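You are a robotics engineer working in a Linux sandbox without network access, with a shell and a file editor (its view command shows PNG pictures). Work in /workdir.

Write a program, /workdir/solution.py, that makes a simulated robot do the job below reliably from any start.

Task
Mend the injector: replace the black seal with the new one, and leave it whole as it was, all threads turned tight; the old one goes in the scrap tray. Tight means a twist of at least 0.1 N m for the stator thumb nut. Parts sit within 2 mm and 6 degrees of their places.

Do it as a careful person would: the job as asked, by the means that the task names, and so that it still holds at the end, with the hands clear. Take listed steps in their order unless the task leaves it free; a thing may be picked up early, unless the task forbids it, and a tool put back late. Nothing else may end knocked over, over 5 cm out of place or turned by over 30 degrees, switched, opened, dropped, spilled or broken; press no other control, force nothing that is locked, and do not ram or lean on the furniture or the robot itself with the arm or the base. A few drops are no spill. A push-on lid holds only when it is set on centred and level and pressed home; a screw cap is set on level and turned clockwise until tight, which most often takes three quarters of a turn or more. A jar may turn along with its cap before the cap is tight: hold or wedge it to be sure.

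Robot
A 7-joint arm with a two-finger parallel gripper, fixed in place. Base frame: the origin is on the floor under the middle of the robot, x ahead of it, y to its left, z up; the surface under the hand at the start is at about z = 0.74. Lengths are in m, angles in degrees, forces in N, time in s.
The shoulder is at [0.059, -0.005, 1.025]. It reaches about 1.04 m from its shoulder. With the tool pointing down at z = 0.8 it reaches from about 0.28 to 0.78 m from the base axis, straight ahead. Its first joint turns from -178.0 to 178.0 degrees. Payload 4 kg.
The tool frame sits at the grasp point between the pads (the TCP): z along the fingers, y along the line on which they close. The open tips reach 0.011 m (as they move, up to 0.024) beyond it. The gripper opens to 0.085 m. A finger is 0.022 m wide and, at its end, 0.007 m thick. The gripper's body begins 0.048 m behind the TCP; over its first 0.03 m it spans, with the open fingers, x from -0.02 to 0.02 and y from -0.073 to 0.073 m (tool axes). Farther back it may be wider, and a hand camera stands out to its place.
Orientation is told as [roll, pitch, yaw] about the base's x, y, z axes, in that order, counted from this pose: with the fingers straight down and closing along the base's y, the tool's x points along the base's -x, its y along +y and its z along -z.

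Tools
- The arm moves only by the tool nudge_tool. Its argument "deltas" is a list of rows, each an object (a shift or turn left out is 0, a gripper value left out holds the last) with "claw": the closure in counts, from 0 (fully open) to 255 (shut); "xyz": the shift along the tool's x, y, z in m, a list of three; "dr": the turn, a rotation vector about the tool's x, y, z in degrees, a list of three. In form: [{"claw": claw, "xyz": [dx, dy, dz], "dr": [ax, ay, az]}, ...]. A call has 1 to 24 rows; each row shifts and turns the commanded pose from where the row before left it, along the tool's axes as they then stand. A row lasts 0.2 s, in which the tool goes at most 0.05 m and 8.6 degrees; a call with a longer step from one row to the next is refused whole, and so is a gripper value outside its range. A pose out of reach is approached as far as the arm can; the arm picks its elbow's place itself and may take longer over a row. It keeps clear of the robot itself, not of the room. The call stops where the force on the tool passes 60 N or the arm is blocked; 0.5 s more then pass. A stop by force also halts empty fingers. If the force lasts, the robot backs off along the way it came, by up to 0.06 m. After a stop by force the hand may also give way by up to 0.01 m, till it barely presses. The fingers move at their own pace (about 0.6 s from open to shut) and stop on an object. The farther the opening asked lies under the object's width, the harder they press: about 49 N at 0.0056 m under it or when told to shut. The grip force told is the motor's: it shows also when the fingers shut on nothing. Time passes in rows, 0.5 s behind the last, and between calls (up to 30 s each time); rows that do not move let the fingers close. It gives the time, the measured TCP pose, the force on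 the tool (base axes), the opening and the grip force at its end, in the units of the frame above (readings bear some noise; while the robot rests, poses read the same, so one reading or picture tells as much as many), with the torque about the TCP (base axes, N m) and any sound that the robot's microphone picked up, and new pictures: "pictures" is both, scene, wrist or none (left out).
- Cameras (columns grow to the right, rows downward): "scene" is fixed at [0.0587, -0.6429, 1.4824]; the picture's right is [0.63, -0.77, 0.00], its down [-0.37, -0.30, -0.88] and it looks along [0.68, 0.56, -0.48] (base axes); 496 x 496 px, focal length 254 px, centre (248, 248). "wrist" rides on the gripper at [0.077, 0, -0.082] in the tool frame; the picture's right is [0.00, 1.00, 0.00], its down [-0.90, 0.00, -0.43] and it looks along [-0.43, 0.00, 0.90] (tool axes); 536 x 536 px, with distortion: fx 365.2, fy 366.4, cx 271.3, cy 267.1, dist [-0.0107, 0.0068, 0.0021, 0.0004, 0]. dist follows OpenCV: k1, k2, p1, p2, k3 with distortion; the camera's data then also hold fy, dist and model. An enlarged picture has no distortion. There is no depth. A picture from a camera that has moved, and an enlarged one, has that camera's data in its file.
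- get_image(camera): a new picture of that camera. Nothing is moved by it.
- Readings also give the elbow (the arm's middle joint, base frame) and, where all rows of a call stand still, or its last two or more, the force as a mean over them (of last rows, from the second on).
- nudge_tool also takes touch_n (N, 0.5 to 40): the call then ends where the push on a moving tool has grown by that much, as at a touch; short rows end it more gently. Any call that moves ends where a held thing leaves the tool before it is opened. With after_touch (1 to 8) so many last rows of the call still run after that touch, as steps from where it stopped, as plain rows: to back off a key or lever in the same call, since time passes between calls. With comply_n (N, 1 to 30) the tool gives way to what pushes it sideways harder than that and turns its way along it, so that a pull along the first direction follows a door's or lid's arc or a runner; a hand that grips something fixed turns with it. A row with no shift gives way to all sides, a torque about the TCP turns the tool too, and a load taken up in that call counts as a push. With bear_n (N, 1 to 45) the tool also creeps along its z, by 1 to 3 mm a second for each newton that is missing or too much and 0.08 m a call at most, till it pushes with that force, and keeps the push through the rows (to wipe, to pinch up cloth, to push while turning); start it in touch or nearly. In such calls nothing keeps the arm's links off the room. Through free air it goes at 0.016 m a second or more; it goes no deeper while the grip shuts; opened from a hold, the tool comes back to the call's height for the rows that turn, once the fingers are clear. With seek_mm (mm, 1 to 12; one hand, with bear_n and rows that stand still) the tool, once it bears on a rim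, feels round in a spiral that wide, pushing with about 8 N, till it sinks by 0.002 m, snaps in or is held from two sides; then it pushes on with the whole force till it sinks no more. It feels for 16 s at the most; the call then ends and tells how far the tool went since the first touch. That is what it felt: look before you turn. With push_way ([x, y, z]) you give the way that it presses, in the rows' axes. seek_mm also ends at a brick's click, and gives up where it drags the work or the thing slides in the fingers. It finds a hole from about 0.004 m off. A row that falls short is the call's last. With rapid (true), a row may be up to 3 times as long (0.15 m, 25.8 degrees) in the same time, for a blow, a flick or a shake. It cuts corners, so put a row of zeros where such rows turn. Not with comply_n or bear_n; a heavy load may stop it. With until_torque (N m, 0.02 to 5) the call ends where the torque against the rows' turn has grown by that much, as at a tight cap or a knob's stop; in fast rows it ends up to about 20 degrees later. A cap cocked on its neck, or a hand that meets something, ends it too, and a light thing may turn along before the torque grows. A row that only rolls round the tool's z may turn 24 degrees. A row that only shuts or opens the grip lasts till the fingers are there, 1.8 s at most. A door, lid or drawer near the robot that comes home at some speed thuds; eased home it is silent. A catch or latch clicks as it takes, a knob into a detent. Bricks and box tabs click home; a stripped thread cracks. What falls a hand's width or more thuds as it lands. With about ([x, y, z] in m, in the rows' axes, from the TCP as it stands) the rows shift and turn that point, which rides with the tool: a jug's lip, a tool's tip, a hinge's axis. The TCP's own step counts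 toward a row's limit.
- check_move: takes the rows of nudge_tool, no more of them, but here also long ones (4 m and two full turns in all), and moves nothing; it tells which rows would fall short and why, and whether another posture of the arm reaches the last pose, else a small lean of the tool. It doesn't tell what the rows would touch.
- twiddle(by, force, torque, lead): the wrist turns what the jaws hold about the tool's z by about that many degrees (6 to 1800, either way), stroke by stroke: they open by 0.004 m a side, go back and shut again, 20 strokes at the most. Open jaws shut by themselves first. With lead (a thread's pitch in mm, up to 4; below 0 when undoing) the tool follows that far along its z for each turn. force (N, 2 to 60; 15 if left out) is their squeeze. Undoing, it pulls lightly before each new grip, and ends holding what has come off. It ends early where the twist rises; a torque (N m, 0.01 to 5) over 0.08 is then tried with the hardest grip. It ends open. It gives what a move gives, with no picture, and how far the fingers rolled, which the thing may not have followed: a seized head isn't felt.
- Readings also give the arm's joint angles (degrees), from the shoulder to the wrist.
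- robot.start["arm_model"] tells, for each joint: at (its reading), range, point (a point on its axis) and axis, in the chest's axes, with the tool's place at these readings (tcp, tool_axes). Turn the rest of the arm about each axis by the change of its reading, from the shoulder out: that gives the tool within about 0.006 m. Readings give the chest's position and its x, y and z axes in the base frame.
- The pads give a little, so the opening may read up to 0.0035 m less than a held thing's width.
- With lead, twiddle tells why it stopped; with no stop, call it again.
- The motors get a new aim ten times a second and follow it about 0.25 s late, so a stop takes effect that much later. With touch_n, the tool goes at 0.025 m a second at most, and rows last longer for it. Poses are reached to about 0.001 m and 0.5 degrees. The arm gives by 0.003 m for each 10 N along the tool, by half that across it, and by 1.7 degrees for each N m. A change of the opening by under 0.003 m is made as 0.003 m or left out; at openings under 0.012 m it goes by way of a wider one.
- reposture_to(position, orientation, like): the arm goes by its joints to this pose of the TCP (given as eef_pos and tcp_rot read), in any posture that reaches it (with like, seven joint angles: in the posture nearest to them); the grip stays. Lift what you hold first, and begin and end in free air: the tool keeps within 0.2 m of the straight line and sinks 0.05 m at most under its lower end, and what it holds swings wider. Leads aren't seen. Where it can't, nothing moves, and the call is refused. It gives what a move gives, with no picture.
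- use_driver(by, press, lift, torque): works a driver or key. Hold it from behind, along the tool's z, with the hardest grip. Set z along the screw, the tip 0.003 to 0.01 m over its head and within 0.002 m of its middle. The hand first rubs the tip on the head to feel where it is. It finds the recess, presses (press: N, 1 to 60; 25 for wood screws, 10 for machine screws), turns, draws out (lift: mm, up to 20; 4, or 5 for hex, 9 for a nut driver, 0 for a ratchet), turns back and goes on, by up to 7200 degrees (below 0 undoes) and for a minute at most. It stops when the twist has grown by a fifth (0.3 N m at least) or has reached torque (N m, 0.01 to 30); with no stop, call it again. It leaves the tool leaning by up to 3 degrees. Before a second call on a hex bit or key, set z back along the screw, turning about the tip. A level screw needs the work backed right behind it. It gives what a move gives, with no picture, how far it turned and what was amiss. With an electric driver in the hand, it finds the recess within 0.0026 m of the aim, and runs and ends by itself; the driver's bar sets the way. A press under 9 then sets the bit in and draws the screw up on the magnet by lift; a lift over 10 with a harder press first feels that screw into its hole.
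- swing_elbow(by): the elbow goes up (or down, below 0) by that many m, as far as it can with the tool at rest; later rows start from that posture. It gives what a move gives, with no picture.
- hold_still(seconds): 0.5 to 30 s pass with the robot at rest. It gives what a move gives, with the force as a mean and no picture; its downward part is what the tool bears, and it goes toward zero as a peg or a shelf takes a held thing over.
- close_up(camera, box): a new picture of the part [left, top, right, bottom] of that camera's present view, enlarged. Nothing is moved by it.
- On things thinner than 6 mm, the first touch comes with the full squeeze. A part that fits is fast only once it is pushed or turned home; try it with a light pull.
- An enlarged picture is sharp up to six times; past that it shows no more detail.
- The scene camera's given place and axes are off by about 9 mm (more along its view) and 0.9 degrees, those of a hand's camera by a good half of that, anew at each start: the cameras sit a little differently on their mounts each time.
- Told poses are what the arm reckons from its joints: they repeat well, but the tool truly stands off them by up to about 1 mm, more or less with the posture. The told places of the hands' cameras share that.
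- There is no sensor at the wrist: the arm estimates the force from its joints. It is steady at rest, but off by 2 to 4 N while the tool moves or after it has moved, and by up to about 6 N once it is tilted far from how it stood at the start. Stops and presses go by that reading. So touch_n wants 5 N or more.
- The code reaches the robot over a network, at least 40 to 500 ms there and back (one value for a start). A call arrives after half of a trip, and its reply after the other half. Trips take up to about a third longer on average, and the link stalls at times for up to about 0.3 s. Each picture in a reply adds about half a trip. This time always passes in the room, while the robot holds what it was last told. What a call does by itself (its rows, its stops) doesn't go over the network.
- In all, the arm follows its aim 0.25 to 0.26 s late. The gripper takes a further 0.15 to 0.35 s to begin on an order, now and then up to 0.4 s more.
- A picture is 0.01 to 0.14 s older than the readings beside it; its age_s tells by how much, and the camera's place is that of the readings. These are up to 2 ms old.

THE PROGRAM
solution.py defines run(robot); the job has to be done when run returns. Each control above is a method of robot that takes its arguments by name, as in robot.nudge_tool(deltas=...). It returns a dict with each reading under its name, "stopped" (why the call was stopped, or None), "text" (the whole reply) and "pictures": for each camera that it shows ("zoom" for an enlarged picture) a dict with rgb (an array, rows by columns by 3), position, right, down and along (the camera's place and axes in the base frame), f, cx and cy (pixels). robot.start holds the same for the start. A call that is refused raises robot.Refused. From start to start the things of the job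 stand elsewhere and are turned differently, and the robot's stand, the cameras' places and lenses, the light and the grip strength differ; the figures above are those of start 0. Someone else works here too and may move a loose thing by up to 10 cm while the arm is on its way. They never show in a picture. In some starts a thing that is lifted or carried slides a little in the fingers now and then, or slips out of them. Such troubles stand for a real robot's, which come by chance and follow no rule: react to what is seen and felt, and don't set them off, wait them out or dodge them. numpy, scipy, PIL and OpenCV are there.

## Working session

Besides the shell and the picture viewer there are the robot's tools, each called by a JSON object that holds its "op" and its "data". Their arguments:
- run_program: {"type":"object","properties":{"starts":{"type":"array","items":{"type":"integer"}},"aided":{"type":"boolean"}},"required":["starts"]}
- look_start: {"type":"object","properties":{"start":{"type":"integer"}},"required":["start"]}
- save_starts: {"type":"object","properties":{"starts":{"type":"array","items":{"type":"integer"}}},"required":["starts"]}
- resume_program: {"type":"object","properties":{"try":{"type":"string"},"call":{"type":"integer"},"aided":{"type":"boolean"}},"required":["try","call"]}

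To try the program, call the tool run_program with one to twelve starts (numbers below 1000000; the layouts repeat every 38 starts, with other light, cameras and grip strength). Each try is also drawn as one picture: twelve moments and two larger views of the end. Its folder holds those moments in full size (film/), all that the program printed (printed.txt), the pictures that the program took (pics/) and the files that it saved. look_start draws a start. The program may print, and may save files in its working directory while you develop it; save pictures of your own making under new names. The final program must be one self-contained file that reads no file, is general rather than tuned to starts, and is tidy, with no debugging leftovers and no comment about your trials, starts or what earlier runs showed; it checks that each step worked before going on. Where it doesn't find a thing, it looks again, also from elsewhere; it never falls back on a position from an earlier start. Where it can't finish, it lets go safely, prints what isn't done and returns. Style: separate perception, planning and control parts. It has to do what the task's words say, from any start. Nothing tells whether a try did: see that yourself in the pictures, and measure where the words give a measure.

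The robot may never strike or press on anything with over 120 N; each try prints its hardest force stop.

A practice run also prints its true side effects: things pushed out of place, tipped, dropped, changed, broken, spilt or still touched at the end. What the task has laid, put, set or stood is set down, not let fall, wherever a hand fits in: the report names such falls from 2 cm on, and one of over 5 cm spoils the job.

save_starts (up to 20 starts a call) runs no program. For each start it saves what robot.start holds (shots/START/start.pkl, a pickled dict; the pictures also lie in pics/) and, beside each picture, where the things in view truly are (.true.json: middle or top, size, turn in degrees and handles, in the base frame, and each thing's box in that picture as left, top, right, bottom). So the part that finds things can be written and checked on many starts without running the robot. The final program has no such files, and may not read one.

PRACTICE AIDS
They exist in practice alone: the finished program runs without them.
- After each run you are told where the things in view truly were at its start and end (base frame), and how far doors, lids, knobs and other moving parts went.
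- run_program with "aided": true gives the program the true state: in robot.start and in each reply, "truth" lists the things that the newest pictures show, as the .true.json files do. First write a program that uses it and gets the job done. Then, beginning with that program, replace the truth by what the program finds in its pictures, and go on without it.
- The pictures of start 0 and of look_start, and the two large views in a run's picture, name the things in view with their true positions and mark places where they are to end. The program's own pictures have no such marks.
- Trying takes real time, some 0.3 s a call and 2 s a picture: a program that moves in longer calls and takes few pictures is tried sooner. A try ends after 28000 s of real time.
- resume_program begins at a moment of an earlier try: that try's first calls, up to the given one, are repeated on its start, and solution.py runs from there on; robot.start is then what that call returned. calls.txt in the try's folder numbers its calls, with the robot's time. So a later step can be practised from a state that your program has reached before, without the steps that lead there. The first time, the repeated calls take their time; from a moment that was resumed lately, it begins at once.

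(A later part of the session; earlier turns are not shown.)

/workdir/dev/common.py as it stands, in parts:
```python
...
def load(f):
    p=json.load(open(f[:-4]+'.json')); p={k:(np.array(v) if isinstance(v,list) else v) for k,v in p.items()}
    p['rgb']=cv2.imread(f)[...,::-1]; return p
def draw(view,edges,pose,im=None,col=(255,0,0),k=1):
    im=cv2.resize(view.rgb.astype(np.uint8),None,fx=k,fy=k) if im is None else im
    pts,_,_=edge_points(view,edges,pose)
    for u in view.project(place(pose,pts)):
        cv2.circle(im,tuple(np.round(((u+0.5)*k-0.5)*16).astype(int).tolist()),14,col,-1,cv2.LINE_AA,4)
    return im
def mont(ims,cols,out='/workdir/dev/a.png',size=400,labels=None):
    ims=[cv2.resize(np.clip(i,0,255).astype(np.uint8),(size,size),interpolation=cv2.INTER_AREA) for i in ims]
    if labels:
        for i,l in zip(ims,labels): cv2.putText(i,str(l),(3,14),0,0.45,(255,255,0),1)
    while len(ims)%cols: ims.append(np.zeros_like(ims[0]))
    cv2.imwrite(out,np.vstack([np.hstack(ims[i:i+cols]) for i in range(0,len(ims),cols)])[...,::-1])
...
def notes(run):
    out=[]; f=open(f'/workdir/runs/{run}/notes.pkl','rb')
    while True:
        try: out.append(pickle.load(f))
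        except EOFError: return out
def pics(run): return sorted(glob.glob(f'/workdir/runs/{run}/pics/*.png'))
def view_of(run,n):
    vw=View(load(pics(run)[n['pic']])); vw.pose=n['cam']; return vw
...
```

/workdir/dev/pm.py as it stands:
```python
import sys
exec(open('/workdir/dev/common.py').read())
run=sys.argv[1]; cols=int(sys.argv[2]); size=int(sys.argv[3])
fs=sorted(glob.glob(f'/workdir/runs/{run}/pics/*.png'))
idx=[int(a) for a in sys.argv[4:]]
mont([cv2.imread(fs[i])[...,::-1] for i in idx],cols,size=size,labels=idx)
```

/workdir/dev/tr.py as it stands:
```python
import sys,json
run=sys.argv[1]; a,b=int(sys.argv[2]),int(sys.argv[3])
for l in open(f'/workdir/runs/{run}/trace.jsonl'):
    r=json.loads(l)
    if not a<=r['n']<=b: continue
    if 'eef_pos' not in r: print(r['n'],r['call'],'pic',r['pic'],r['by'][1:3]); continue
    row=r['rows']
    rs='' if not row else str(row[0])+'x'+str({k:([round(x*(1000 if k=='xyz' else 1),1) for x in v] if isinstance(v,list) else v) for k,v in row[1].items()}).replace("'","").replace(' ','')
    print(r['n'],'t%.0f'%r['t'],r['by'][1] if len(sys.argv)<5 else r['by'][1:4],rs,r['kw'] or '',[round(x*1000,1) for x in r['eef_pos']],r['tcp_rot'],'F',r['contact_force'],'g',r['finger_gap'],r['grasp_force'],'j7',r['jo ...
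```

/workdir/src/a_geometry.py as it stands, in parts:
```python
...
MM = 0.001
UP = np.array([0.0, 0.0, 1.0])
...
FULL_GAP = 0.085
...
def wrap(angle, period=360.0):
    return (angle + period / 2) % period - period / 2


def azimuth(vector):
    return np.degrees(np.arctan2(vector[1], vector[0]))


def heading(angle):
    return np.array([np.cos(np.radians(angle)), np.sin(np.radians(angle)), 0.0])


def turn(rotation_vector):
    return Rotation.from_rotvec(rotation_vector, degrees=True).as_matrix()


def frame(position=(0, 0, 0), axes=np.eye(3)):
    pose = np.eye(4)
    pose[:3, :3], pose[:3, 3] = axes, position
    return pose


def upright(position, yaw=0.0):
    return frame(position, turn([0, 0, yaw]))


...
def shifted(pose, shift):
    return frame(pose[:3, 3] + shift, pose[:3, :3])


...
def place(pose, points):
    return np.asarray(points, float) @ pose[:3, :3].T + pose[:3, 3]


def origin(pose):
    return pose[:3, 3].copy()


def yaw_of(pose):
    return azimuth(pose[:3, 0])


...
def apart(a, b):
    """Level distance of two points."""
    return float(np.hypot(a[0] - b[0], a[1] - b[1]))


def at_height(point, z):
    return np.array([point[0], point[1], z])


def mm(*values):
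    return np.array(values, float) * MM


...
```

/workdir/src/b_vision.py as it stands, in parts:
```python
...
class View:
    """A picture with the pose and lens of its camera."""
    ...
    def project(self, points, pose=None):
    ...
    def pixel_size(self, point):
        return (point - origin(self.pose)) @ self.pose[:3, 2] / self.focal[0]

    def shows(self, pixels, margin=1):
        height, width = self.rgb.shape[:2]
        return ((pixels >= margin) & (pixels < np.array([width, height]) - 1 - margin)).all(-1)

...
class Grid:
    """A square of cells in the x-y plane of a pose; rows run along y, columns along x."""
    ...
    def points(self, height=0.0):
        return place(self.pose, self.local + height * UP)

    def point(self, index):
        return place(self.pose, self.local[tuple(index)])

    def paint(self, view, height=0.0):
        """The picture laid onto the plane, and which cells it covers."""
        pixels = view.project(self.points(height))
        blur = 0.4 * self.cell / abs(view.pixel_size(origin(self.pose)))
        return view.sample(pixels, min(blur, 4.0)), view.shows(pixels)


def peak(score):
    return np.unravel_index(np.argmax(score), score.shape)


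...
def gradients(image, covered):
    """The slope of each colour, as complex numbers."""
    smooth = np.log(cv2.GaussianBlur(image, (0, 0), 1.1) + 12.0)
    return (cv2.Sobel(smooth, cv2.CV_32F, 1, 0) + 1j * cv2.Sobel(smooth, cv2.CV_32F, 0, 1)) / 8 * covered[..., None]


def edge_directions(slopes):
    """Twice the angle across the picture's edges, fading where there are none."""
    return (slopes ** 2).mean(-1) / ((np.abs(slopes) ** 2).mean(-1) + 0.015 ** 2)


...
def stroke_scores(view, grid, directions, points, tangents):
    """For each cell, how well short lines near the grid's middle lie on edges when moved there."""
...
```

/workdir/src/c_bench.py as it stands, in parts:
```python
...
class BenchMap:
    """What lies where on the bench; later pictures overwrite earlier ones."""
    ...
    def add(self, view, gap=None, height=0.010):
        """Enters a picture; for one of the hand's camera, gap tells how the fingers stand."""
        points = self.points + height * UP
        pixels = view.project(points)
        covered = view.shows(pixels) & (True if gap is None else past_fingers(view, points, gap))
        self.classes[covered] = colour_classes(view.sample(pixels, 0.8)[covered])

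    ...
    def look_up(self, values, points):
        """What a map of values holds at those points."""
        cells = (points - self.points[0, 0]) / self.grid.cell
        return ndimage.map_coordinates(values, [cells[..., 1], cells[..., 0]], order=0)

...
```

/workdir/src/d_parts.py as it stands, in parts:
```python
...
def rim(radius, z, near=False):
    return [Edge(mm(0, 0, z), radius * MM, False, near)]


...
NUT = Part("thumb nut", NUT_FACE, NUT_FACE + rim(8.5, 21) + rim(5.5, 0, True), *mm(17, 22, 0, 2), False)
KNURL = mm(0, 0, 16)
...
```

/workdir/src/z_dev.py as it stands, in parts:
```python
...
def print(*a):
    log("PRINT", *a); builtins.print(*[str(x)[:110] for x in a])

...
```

View /workdir/dev/a.png

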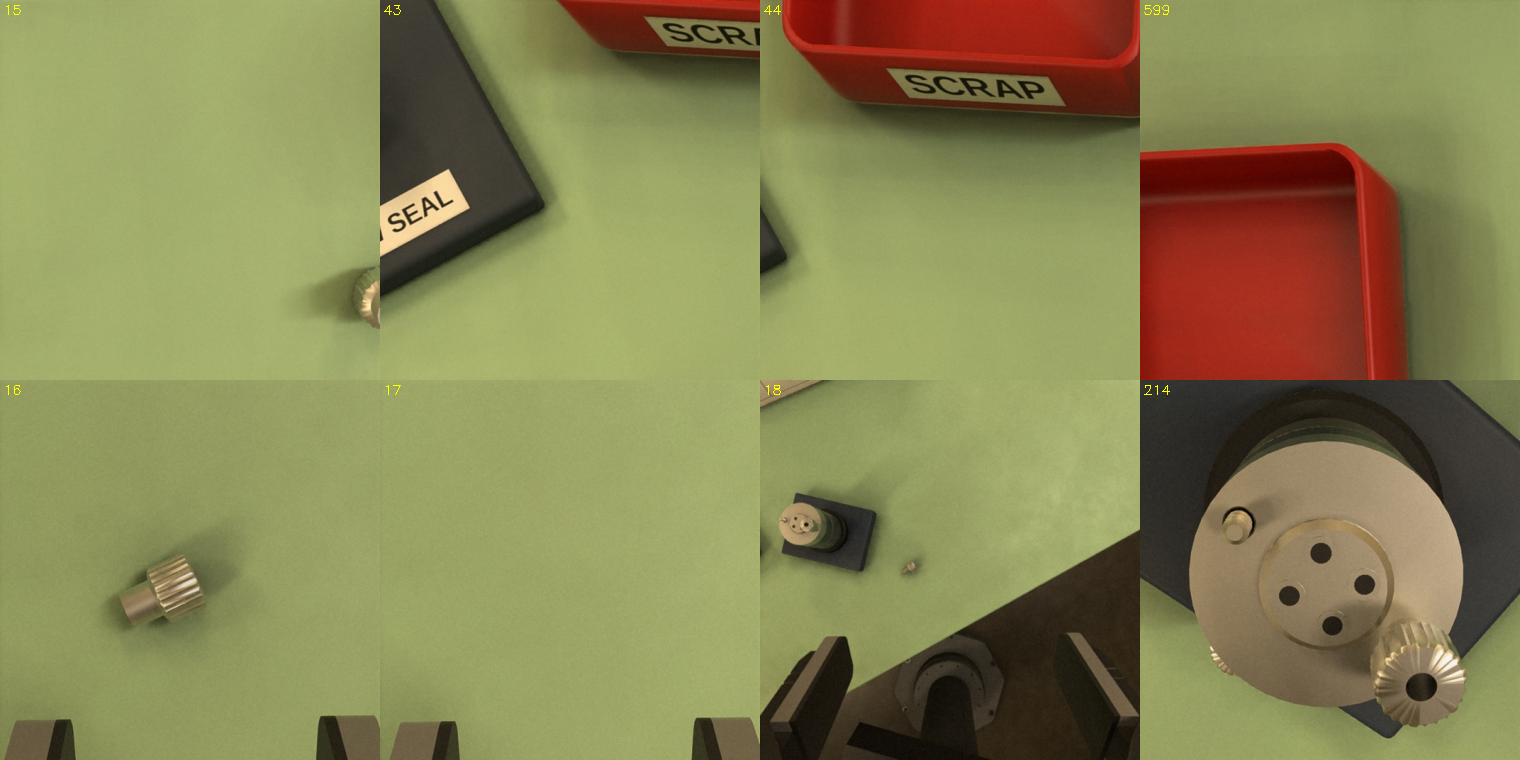

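```bash
cd /workdir && sed -i "s|def pics(run): return sorted(glob.glob(f'/workdir/runs/{run}/pics/\*.png'))|def pics(run): return sorted(glob.glob(f'/workdir/runs/{run}/pics/*.png'),key=lambda f:(int(os.path.basename(f).split('_')[0]),f))|" dev/common.py && sed -i "s|^fs=.*|fs=pics(run)|" dev/pm.py && python3 dev/tr.py 014_start3 80 84 | cut -c1-200; cat > dev/t14.py <<'EOF'
exec(open('/workdir/dev/common.py').read())
run='014_start12'; ims=[]
for n in notes(run):
    if n['pic'] in (43,44):
        vw=view_of(run,n); im=draw(vw,NUT.edges,n['pose'],k=2); u=(vw.project(place(n['pose'],mm(0,0,15)))*2).astype(int); h=int(0.018/vw.pixel_size(origin(n['pose']))*2); ims.append(im[max(0,u[1]-h):u[1]+h,max(0,u[0]-h):u[0]+h])
st=pickle.load(open('/workdir/runs/014_start12/state20.pkl','rb')); stand=st['world'][0]
for n in notes(run):
    if n['by'][0]=='see_at' and 16<n['pic']<125 and len(ims)<4:
        vw=view_of(run,n)
        if vw.shows(vw.project(at_height(origin(stand),0.76)),150):
            im=cv2.resize(np.clip(vw.rgb*2,0,255).astype(np.uint8),None,fx=2,fy=2)
            for z,c in ((0.74,(255,0,0)),(0.762,(0,0,255))):
                q=vw.project(place(upright(at_height(origin(stand),z),yaw_of(stand)),mm([65,50,0],[65,-50,0],[-65,-50,0],[-65,50,0])))
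                cv2.polylines(im,[(q*2).astype(np.int32)],True,c,2)
            ims.append(draw(vw,rim(33,-40),stand,im,k=2))
mont(ims,4,size=390)
EOF
python3 dev/t14.py
```

```text
80 t207 move 12x{xyz:[2.1,-0.3,1.6],dr:[-2.2,-2.1,5.0],claw:162}  [562.2, 161.2, 896.7] [0.0, 0.1, 132.0] F [-0.9, -0.6, 0.2] g 0.032 0.0 j7 -67.6  
81 t212 move 6x{xyz:[0.0,0.0,17.7],dr:[0.0,0.0,-0.0]} {'touch_n': 12} [562.0, 161.3, 790.5] [0.0, 0.1, 132.1] F [-0.9, -0.7, -0.9] g 0.032 0.0 j7 -68.7  
82 t214 move 7x{xyz:[0.0,0.0,3.4],dr:[-0.0,-0.0,0.0]} {'touch_n': 9} [562.3, 161.6, 767.1] [0.0, 0.1, 132.1] F [-0.2, -0.1, 0.8] g 0.032 0.1 j7 -68.8  
83 t215 grip 1x{claw:255}  [562.1, 161.6, 767.0] [0.0, 0.1, 132.1] F [-0.1, -0.4, 0.8] g 0.0 34.5 j7 -68.8  
84 t217 recover  {'seconds': 1} [562.1, 161.6, 767.0] [0.0, 0.1, 132.1] F [0.0, -0.2, 0.9] g 0.0 34.3 j7 -68.8  
```

View /workdir/dev/a.png

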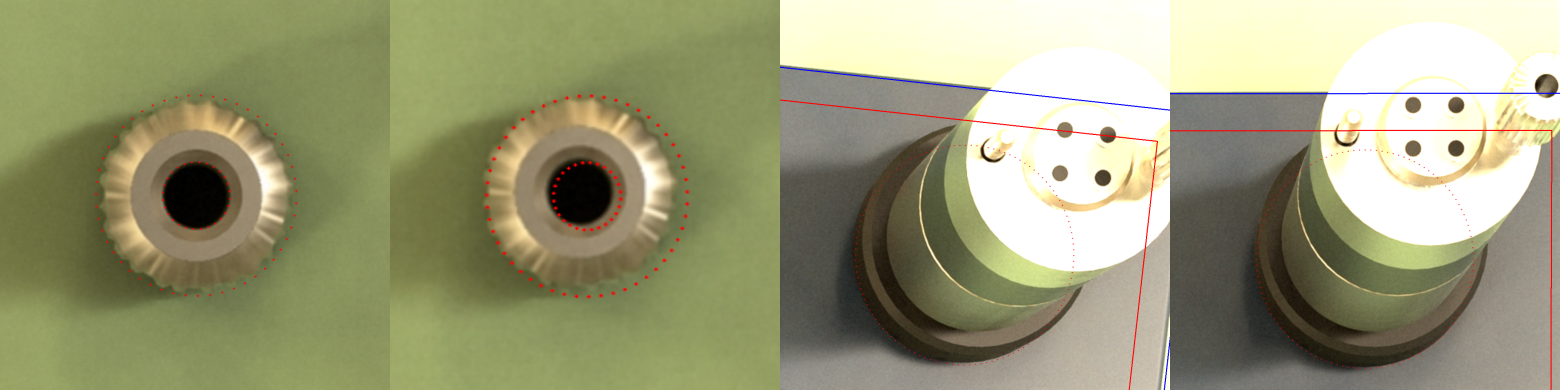

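```bash
cd /workdir && cat > dev/t15.py <<'EOF'
exec(open('/workdir/dev/common.py').read())
def near(run,P,a,b):
    out=[]
    for n in notes(run):
        if a<=n['pic']<=b and n['by'][0]=='see_at':
            out.append('%d:%d'%(n['pic'],apart(origin(n['guess']),P)/MM))
    print(run,' '.join(out))
near('014_start3',np.array([0.473,0.193]),18,101)
near('014_start31',np.array([0.546,0.392]),39,77)
near('014_start12',np.array([0.513,0.259]),16,43)
ims=[]
for run,p,P in (('014_start3',18,[0.473,0.193,0.75]),('014_start12',16,[0.513,0.259,0.75])):
    vw=View(load(pics(run)[p])); g=Grid(upright(P),0.05,1*MM); im,_=g.paint(vw); ims.append(im)
    b=BenchMap(); b.add(vw,FULL_GAP); c=b.look_up(b.classes,g.points()); ims.append(np.array([[0,0,0],[0,200,0],[60,60,60],[255,0,0],[255,255,255]])[c])
mont(ims,4,size=300)
EOF
python3 dev/t15.py
```

```text
014_start3 19:2 20:105 21:86 22:149 23:127 24:179 25:202 26:173 27:218 29:2 32:87 33:95 34:129 35:138 36:166 37:186 38:203 39:212 41:1 44:118 45:163 46:87 47:138 48:203 49:185 50:104 51:157 52:268 53:304 54:293 55:325 56:354 57:354 58:363 59:350 60:358 61:375 62:328 63:369 64:404 65:395 66:414 67:384 69:1 70:101 71:78 74:2 75:105 76:86 77:149 78:125 79:143 80:179 81:202 82:193 83:220 84:355 85:371 86:344 88:2 91:87 92:96 93:129 94:139 95:169 96:186 97:206 98:211 100:1
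014_start31 41:13 42:110 43:149 44:96 45:159 46:124 47:81 48:174 49:133 50:69 51:110 52:66 53:113 54:118 55:154 56:209 57:204 59:151 60:15 61:161 62:101 63:101 64:180 65:102 66:70 67:141 68:61 69:123 70:101 71:90 72:56 73:152 74:129 75:95 77:24
014_start12 17:1 18:66 19:161 20:108 21:258 22:202 23:194 24:103 25:221 26:133 27:289 28:295 29:151 30:243 31:231 32:322 33:154 34:265 35:182 36:263 37:213 38:296 39:313 40:332 42:2
```

View /workdir/dev/a.png

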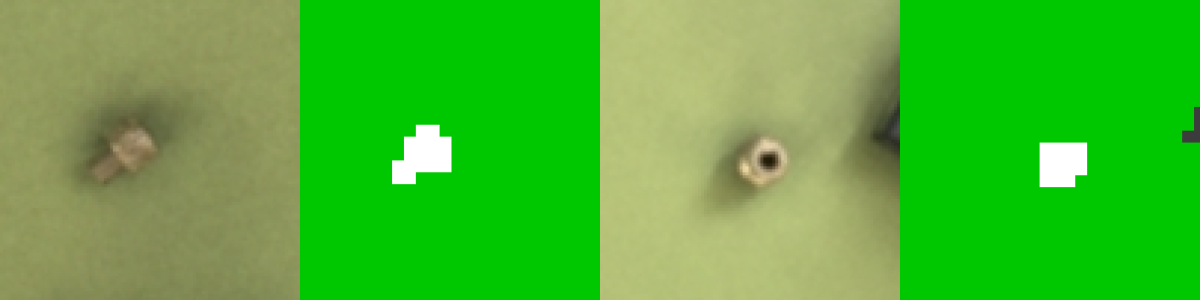

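```bash
cd /workdir && cat > dev/mkset.py <<'EOF'
exec(open('/workdir/dev/common.py').read())
# test set: (run, pic, cam, guess, spread, truth or None)
S=[]; rng=np.random.default_rng(0)
for run in ['014_start3','014_start12','014_start20','014_start31','013_start63']:
    seen={}
    for n in notes(run):
        if n['by'][0] not in('see_at','see_loose') or len(n['edges'])!=3: continue
        g=origin(n['guess']); ts=[t for t in n['truth'] if 'nut' in t['name'] and 'centre' in t and t['centre'][2]<0.8]
        ds=[apart(t['centre'],g) for t in ts]
        t=ts[int(np.argmin(ds))] if ts and min(ds)<n['spread'] else None
        if t is None and (ts and min(ds)<n['spread']+0.03): continue
        key=(tuple(np.round(origin(n['cam']),2)),tuple(np.round(g,2)[:2]))
        if key in seen or (t is None and rng.random()>0.2): continue
        seen[key]=1; S.append((run,n['pic'],n['cam'],n['guess'],n['spread'],t,n['by'][0]))
pickle.dump(S,open('/workdir/dev/set.pkl','wb'))
import collections; print(collections.Counter((s[6],s[5] and round(s[5]['tilt']/90)) for s in S))
ims=[];lab=[]
for run,p,cam,g,sp,t,by in S:
    if t and by=='see_at' and 45<t['tilt']<135 and run!='013_start63':
        vw=View(load(pics(run)[p])); vw.pose=cam; ims.append(Grid(upright(t['centre']),0.02,0.15*MM).paint(vw)[0]); lab.append('%s %d'%(run[-2:],p))
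mont(ims[:16],8,size=190,labels=lab)
EOF
python3 dev/mkset.py
```

```text
Counter({('see_at', None): 188, ('see_at', 1): 38, ('see_loose', 1): 35, ('see_at', 2): 20, ('see_loose', 0): 18, ('see_loose', 2): 6, ('see_at', 0): 1})
```

View /workdir/dev/a.png

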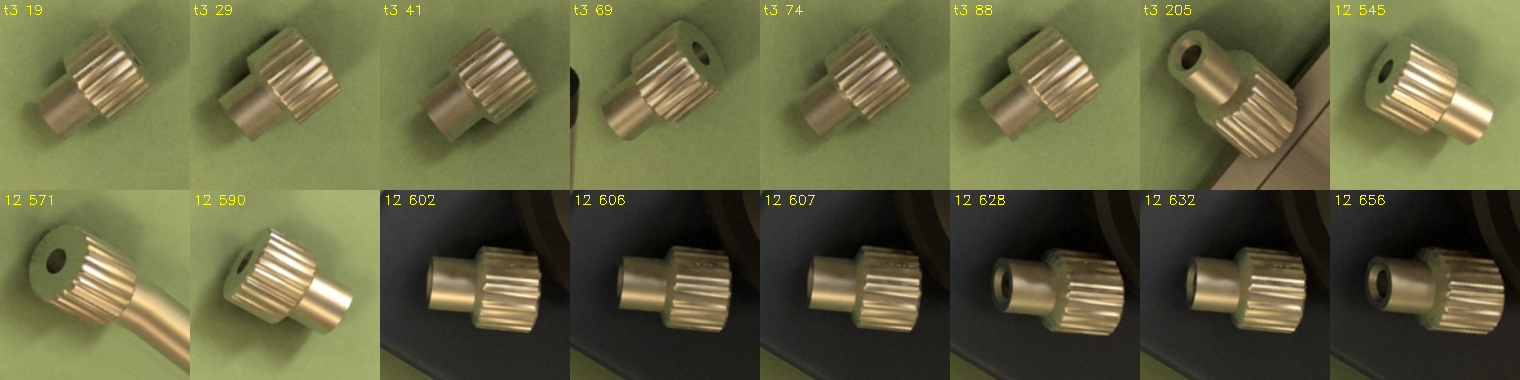

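```bash
cd /workdir && cat > dev/t16.py <<'EOF'
exec(open('/workdir/dev/common.py').read())
S=pickle.load(open('/workdir/dev/set.pkl','rb'))
ways = np.array([heading(angle) for angle in np.linspace(115, 245, 33)])
def ring(r,zs): return np.vstack([r*MM*ways+z*MM*UP for z in zs])
def find(view,point,spread):
    grid = Grid(upright(point), spread + 20 * MM, 0.3 * MM)
    image,cov=grid.paint(view)
    d = edge_directions(gradients(image,cov))
    grain=ndimage.gaussian_filter(d,3.0/0.3)*(np.linalg.norm(grid.local,axis=-1)<=spread)
    i=peak(np.abs(grain)); yaw=np.degrees(np.angle(grain[i]))/2+90
    g2=Grid(upright(grid.point(i)),22*MM,0.3*MM); image,cov=g2.paint(view); d=edge_directions(gradients(image,cov)); out=[]
    for y in (yaw,yaw+180):
        pose = frame(axes=turn([0, 0, y]) @ turn([0, 90, 0])) @ frame(-KNURL)
        f=lambda pts,tan: stroke_scores(view,g2,d,place(pose,pts),np.resize(tan,pts.shape)@pose[:3,:3].T)
        a=f(np.vstack([ring(5.5,[0,10]),ring(8.5,[10.5,21.5])]),np.cross(UP,ways)); k=f(ring(8.5,range(12,21)),UP); n=f(ring(5.5,range(2,9)),UP)
        tot=(a+k+0.5*n)/2.5*(np.linalg.norm(g2.local,axis=-1)<=5*MM); j=peak(tot)
        out.append((tot[j],a[j],k[j],n[j],shifted(pose,g2.point(j))))
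    out.sort(key=lambda o:-o[0]); return abs(grain[i]),out
neg=[]
for run,p,cam,g,sp,t,by in S:
    vw=View(load(pics(run)[p])); vw.pose=cam
    lying=t and 45<t['tilt']<135
    gr,o=find(vw,at_height(origin(g),t['centre'][2] if lying else 0.7485),sp+0.006)
    if lying: print(run[-2:],p,by[4:6],'g%.2f'%gr,np.round(o[0][:4],2),'%.2f'%o[1][0],'e%.1f'%(apart(place(o[0][4],mm(0,0,11)),t['centre'])/MM),'%.0f'%wrap(azimuth(o[0][4][:3,2])-t['yaw']-90,180),end=' | ' if p%2 else '\n')
    else: neg.append((round(float(o[0][0]),2),round(float(gr),2),np.round(o[0][1:4],2).tolist(),run[-2:],p))
print(); [print(x) for x in sorted(neg)[::-1][:8]]
EOF
timeout 550 python3 dev/t16.py
```

```text
t3 16 lo g0.65 [0.56 0.41 0.69 0.61] 0.41 e0.2 1
t3 19 at g0.63 [0.47 0.29 0.6  0.55] 0.36 e2.1 1 | t3 29 at g0.60 [0.52 0.34 0.62 0.66] 0.39 e3.5 2 | t3 30 lo g0.67 [0.49 0.24 0.69 0.61] 0.40 e2.0 1
t3 41 at g0.64 [0.56 0.37 0.72 0.63] 0.39 e0.9 2 | t3 42 lo g0.66 [0.5  0.29 0.64 0.61] 0.40 e1.3 1
t3 69 at g0.65 [0.49 0.2  0.69 0.69] 0.34 e2.4 -1 | t3 74 at g0.64 [0.47 0.27 0.61 0.57] 0.36 e2.4 1
t3 88 at g0.62 [0.52 0.39 0.6  0.63] 0.38 e3.0 1
t3 89 lo g0.68 [0.5  0.24 0.69 0.62] 0.40 e0.7 1 | t3 103 lo g0.65 [0.56 0.31 0.71 0.76] 0.38 e2.4 -1 | t3 104 lo g0.63 [0.64 0.47 0.7  0.84] 0.42 e2.5 -1
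t3 170 lo g0.66 [0.62 0.41 0.74 0.79] 0.35 e1.5 -0
t3 171 lo g0.67 [0.66 0.48 0.76 0.82] 0.41 e0.5 -2 | t3 205 at g0.61 [ 0.19 -0.23  0.57  0.31] 0.18 e23.7 88 | t3 206 lo g0.66 [0.76 0.65 0.82 0.85] 0.46 e1.7 0
t3 208 lo g0.68 [0.63 0.39 0.79 0.8 ] 0.38 e0.7 -0
t3 209 lo g0.68 [0.69 0.51 0.82 0.82] 0.46 e1.2 -2 | 12 537 lo g0.65 [0.61 0.35 0.74 0.88] 0.33 e1.4 -1 | 12 538 lo g0.65 [0.66 0.46 0.77 0.85] 0.46 e1.1 -2
12 545 at g0.73 [0.55 0.16 0.8  0.82] 0.34 e1.6 -1 | 12 571 at g0.68 [ 0.3  -0.17  0.69  0.45] 0.24 e2.6 -2 | 12 590 at g0.68 [0.53 0.18 0.73 0.83] 0.34 e1.5 -3
12 591 lo g0.66 [0.67 0.49 0.77 0.85] 0.46 e0.4 -1 | 12 602 at g0.64 [ 0.18 -0.01  0.49 -0.04] 0.18 e17.9 -46
12 606 at g0.75 [ 0.19 -0.41  0.46  0.83] 0.15 e60.9 -64
12 607 at g0.73 [ 0.18 -0.26  0.5   0.43] 0.13 e27.1 -65 | 12 628 at g0.71 [ 0.24 -0.41  0.7   0.59] 0.21 e46.3 -64
12 630 lo g0.66 [ 0.2  -0.02  0.38  0.27] 0.16 e35.1 36
12 632 at g0.73 [ 0.16 -0.49  0.6   0.6 ] 0.15 e44.3 -64
12 635 lo g0.65 [0.68 0.58 0.73 0.75] 0.51 e1.1 3 | 12 656 at g0.74 [ 0.28 -0.32  0.72  0.59] 0.26 e46.1 -63
12 685 at g0.75 [ 0.15 -0.38  0.51  0.5 ] 0.14 e33.8 -64 | 12 705 at g0.75 [ 0.18 -0.39  0.54  0.59] 0.13 e86.3 -64 | 12 706 lo g0.64 [0.67 0.59 0.73 0.73] 0.51 e1.6 3
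12 709 at g0.63 [ 0.22 -0.1   0.46  0.37] 0.14 e26.9 -65 | 12 710 lo g0.65 [0.68 0.59 0.74 0.74] 0.52 e0.9 3
12 712 at g0.72 [ 0.2  -0.19  0.47  0.42] 0.15 e27.8 -65
12 726 at g0.64 [ 0.19 -0.05  0.4   0.24] 0.16 e9.7 -45
12 728 at g0.74 [ 0.13 -0.48  0.53  0.55] 0.13 e38.4 -64
12 752 at g0.70 [ 0.23 -0.43  0.7   0.61] 0.21 e46.5 -64
12 777 at g0.68 [ 0.13  0.    0.34 -0.03] 0.13 e13.5 -55 | 12 778 lo g0.65 [ 0.16  0.02  0.45 -0.14] 0.15 e15.9 -46
12 800 at g0.71 [ 0.13 -0.32  0.45  0.37] 0.12 e56.0 -64
12 801 lo g0.65 [0.67 0.59 0.74 0.71] 0.51 e1.8 2 | 12 809 at g0.75 [ 0.14 -0.48  0.58  0.53] 0.13 e34.4 -63 | 12 835 at g0.73 [ 0.26 -0.38  0.75  0.58] 0.24 e46.5 -63 | 20 17 at g0.63 [0.56 0.36 0.71 0.68] 0.39 e0.6 -2 | 20 18 lo g0.66 [0.64 0.46 0.76 0.77] 0.40 e1.4 -3
20 20 lo g0.70 [0.58 0.36 0.75 0.69] 0.36 e2.3 -0
20 21 lo g0.67 [0.65 0.54 0.73 0.72] 0.43 e1.9 -1 | 20 23 lo g0.61 [0.6  0.41 0.7  0.76] 0.37 e3.7 -0 | 20 24 lo g0.61 [0.56 0.37 0.69 0.69] 0.37 e3.9 -0
20 42 lo g0.62 [0.68 0.58 0.73 0.76] 0.48 e0.4 -4
31 17 at g0.70 [0.62 0.37 0.79 0.79] 0.36 e0.5 0 | 31 18 lo g0.68 [0.64 0.49 0.76 0.72] 0.39 e1.6 -1
31 20 lo g0.65 [0.54 0.3  0.71 0.7 ] 0.35 e2.7 0
31 21 lo g0.64 [0.59 0.42 0.66 0.78] 0.38 e1.8 -1 | 31 27 lo g0.66 [0.65 0.47 0.76 0.82] 0.41 e0.7 -1 | 31 41 at g0.69 [ 0.24 -0.42  0.69  0.66] 0.23 e43.7 -34 | 31 60 at g0.72 [ 0.28 -0.09  0.42  0.71] 0.20 e44.4 54
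31 77 at g0.81 [ 0.17 -0.27  0.52  0.35] 0.13 e46.0 -35 | 31 78 lo g0.62 [0.74 0.69 0.73 0.84] 0.50 e0.5 1
31 90 at g0.64 [ 0.14 -0.37  0.48  0.52] 0.13 e38.7 89
31 91 lo g0.66 [0.69 0.58 0.72 0.85] 0.45 e1.5 2 | 31 94 lo g0.66 [0.62 0.44 0.74 0.77] 0.38 e0.8 -3
63 54 lo g0.64 [0.69 0.59 0.73 0.81] 0.44 e1.1 1
63 56 at g0.62 [0.66 0.48 0.73 0.87] 0.42 e0.5 1
63 77 at g0.62 [0.46 0.25 0.56 0.68] 0.31 e2.6 -0 | 63 98 at g0.64 [0.63 0.43 0.74 0.81] 0.31 e1.7 -1
63 118 lo g0.65 [0.69 0.58 0.74 0.79] 0.45 e0.9 1
63 120 at g0.62 [0.51 0.28 0.65 0.69] 0.37 e2.6 -0
63 162 at g0.63 [0.61 0.42 0.72 0.8 ] 0.31 e0.6 -1

(0.36, 0.72, [-0.029999999329447746, 0.6499999761581421, 0.5699999928474426], '12', 670)
(0.34, 0.68, [-0.2199999988079071, 0.7099999785423279, 0.7300000190734863], '63', 110)
(0.33, 0.8, [-0.28999999165534973, 0.75, 0.7300000190734863], '12', 742)
(0.33, 0.78, [-0.25, 0.7200000286102295, 0.7300000190734863], '12', 823)
(0.32, 0.79, [-0.25999999046325684, 0.7099999785423279, 0.7300000190734863], '12', 741)
(0.32, 0.74, [-0.3100000023841858, 0.7300000190734863, 0.75], '12', 122)
(0.31, 0.74, [-0.3100000023841858, 0.7300000190734863, 0.7099999785423279], '12', 121)
(0.3, 0.71, [-0.33000001311302185, 0.7300000190734863, 0.7300000190734863], '12', 476)
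```

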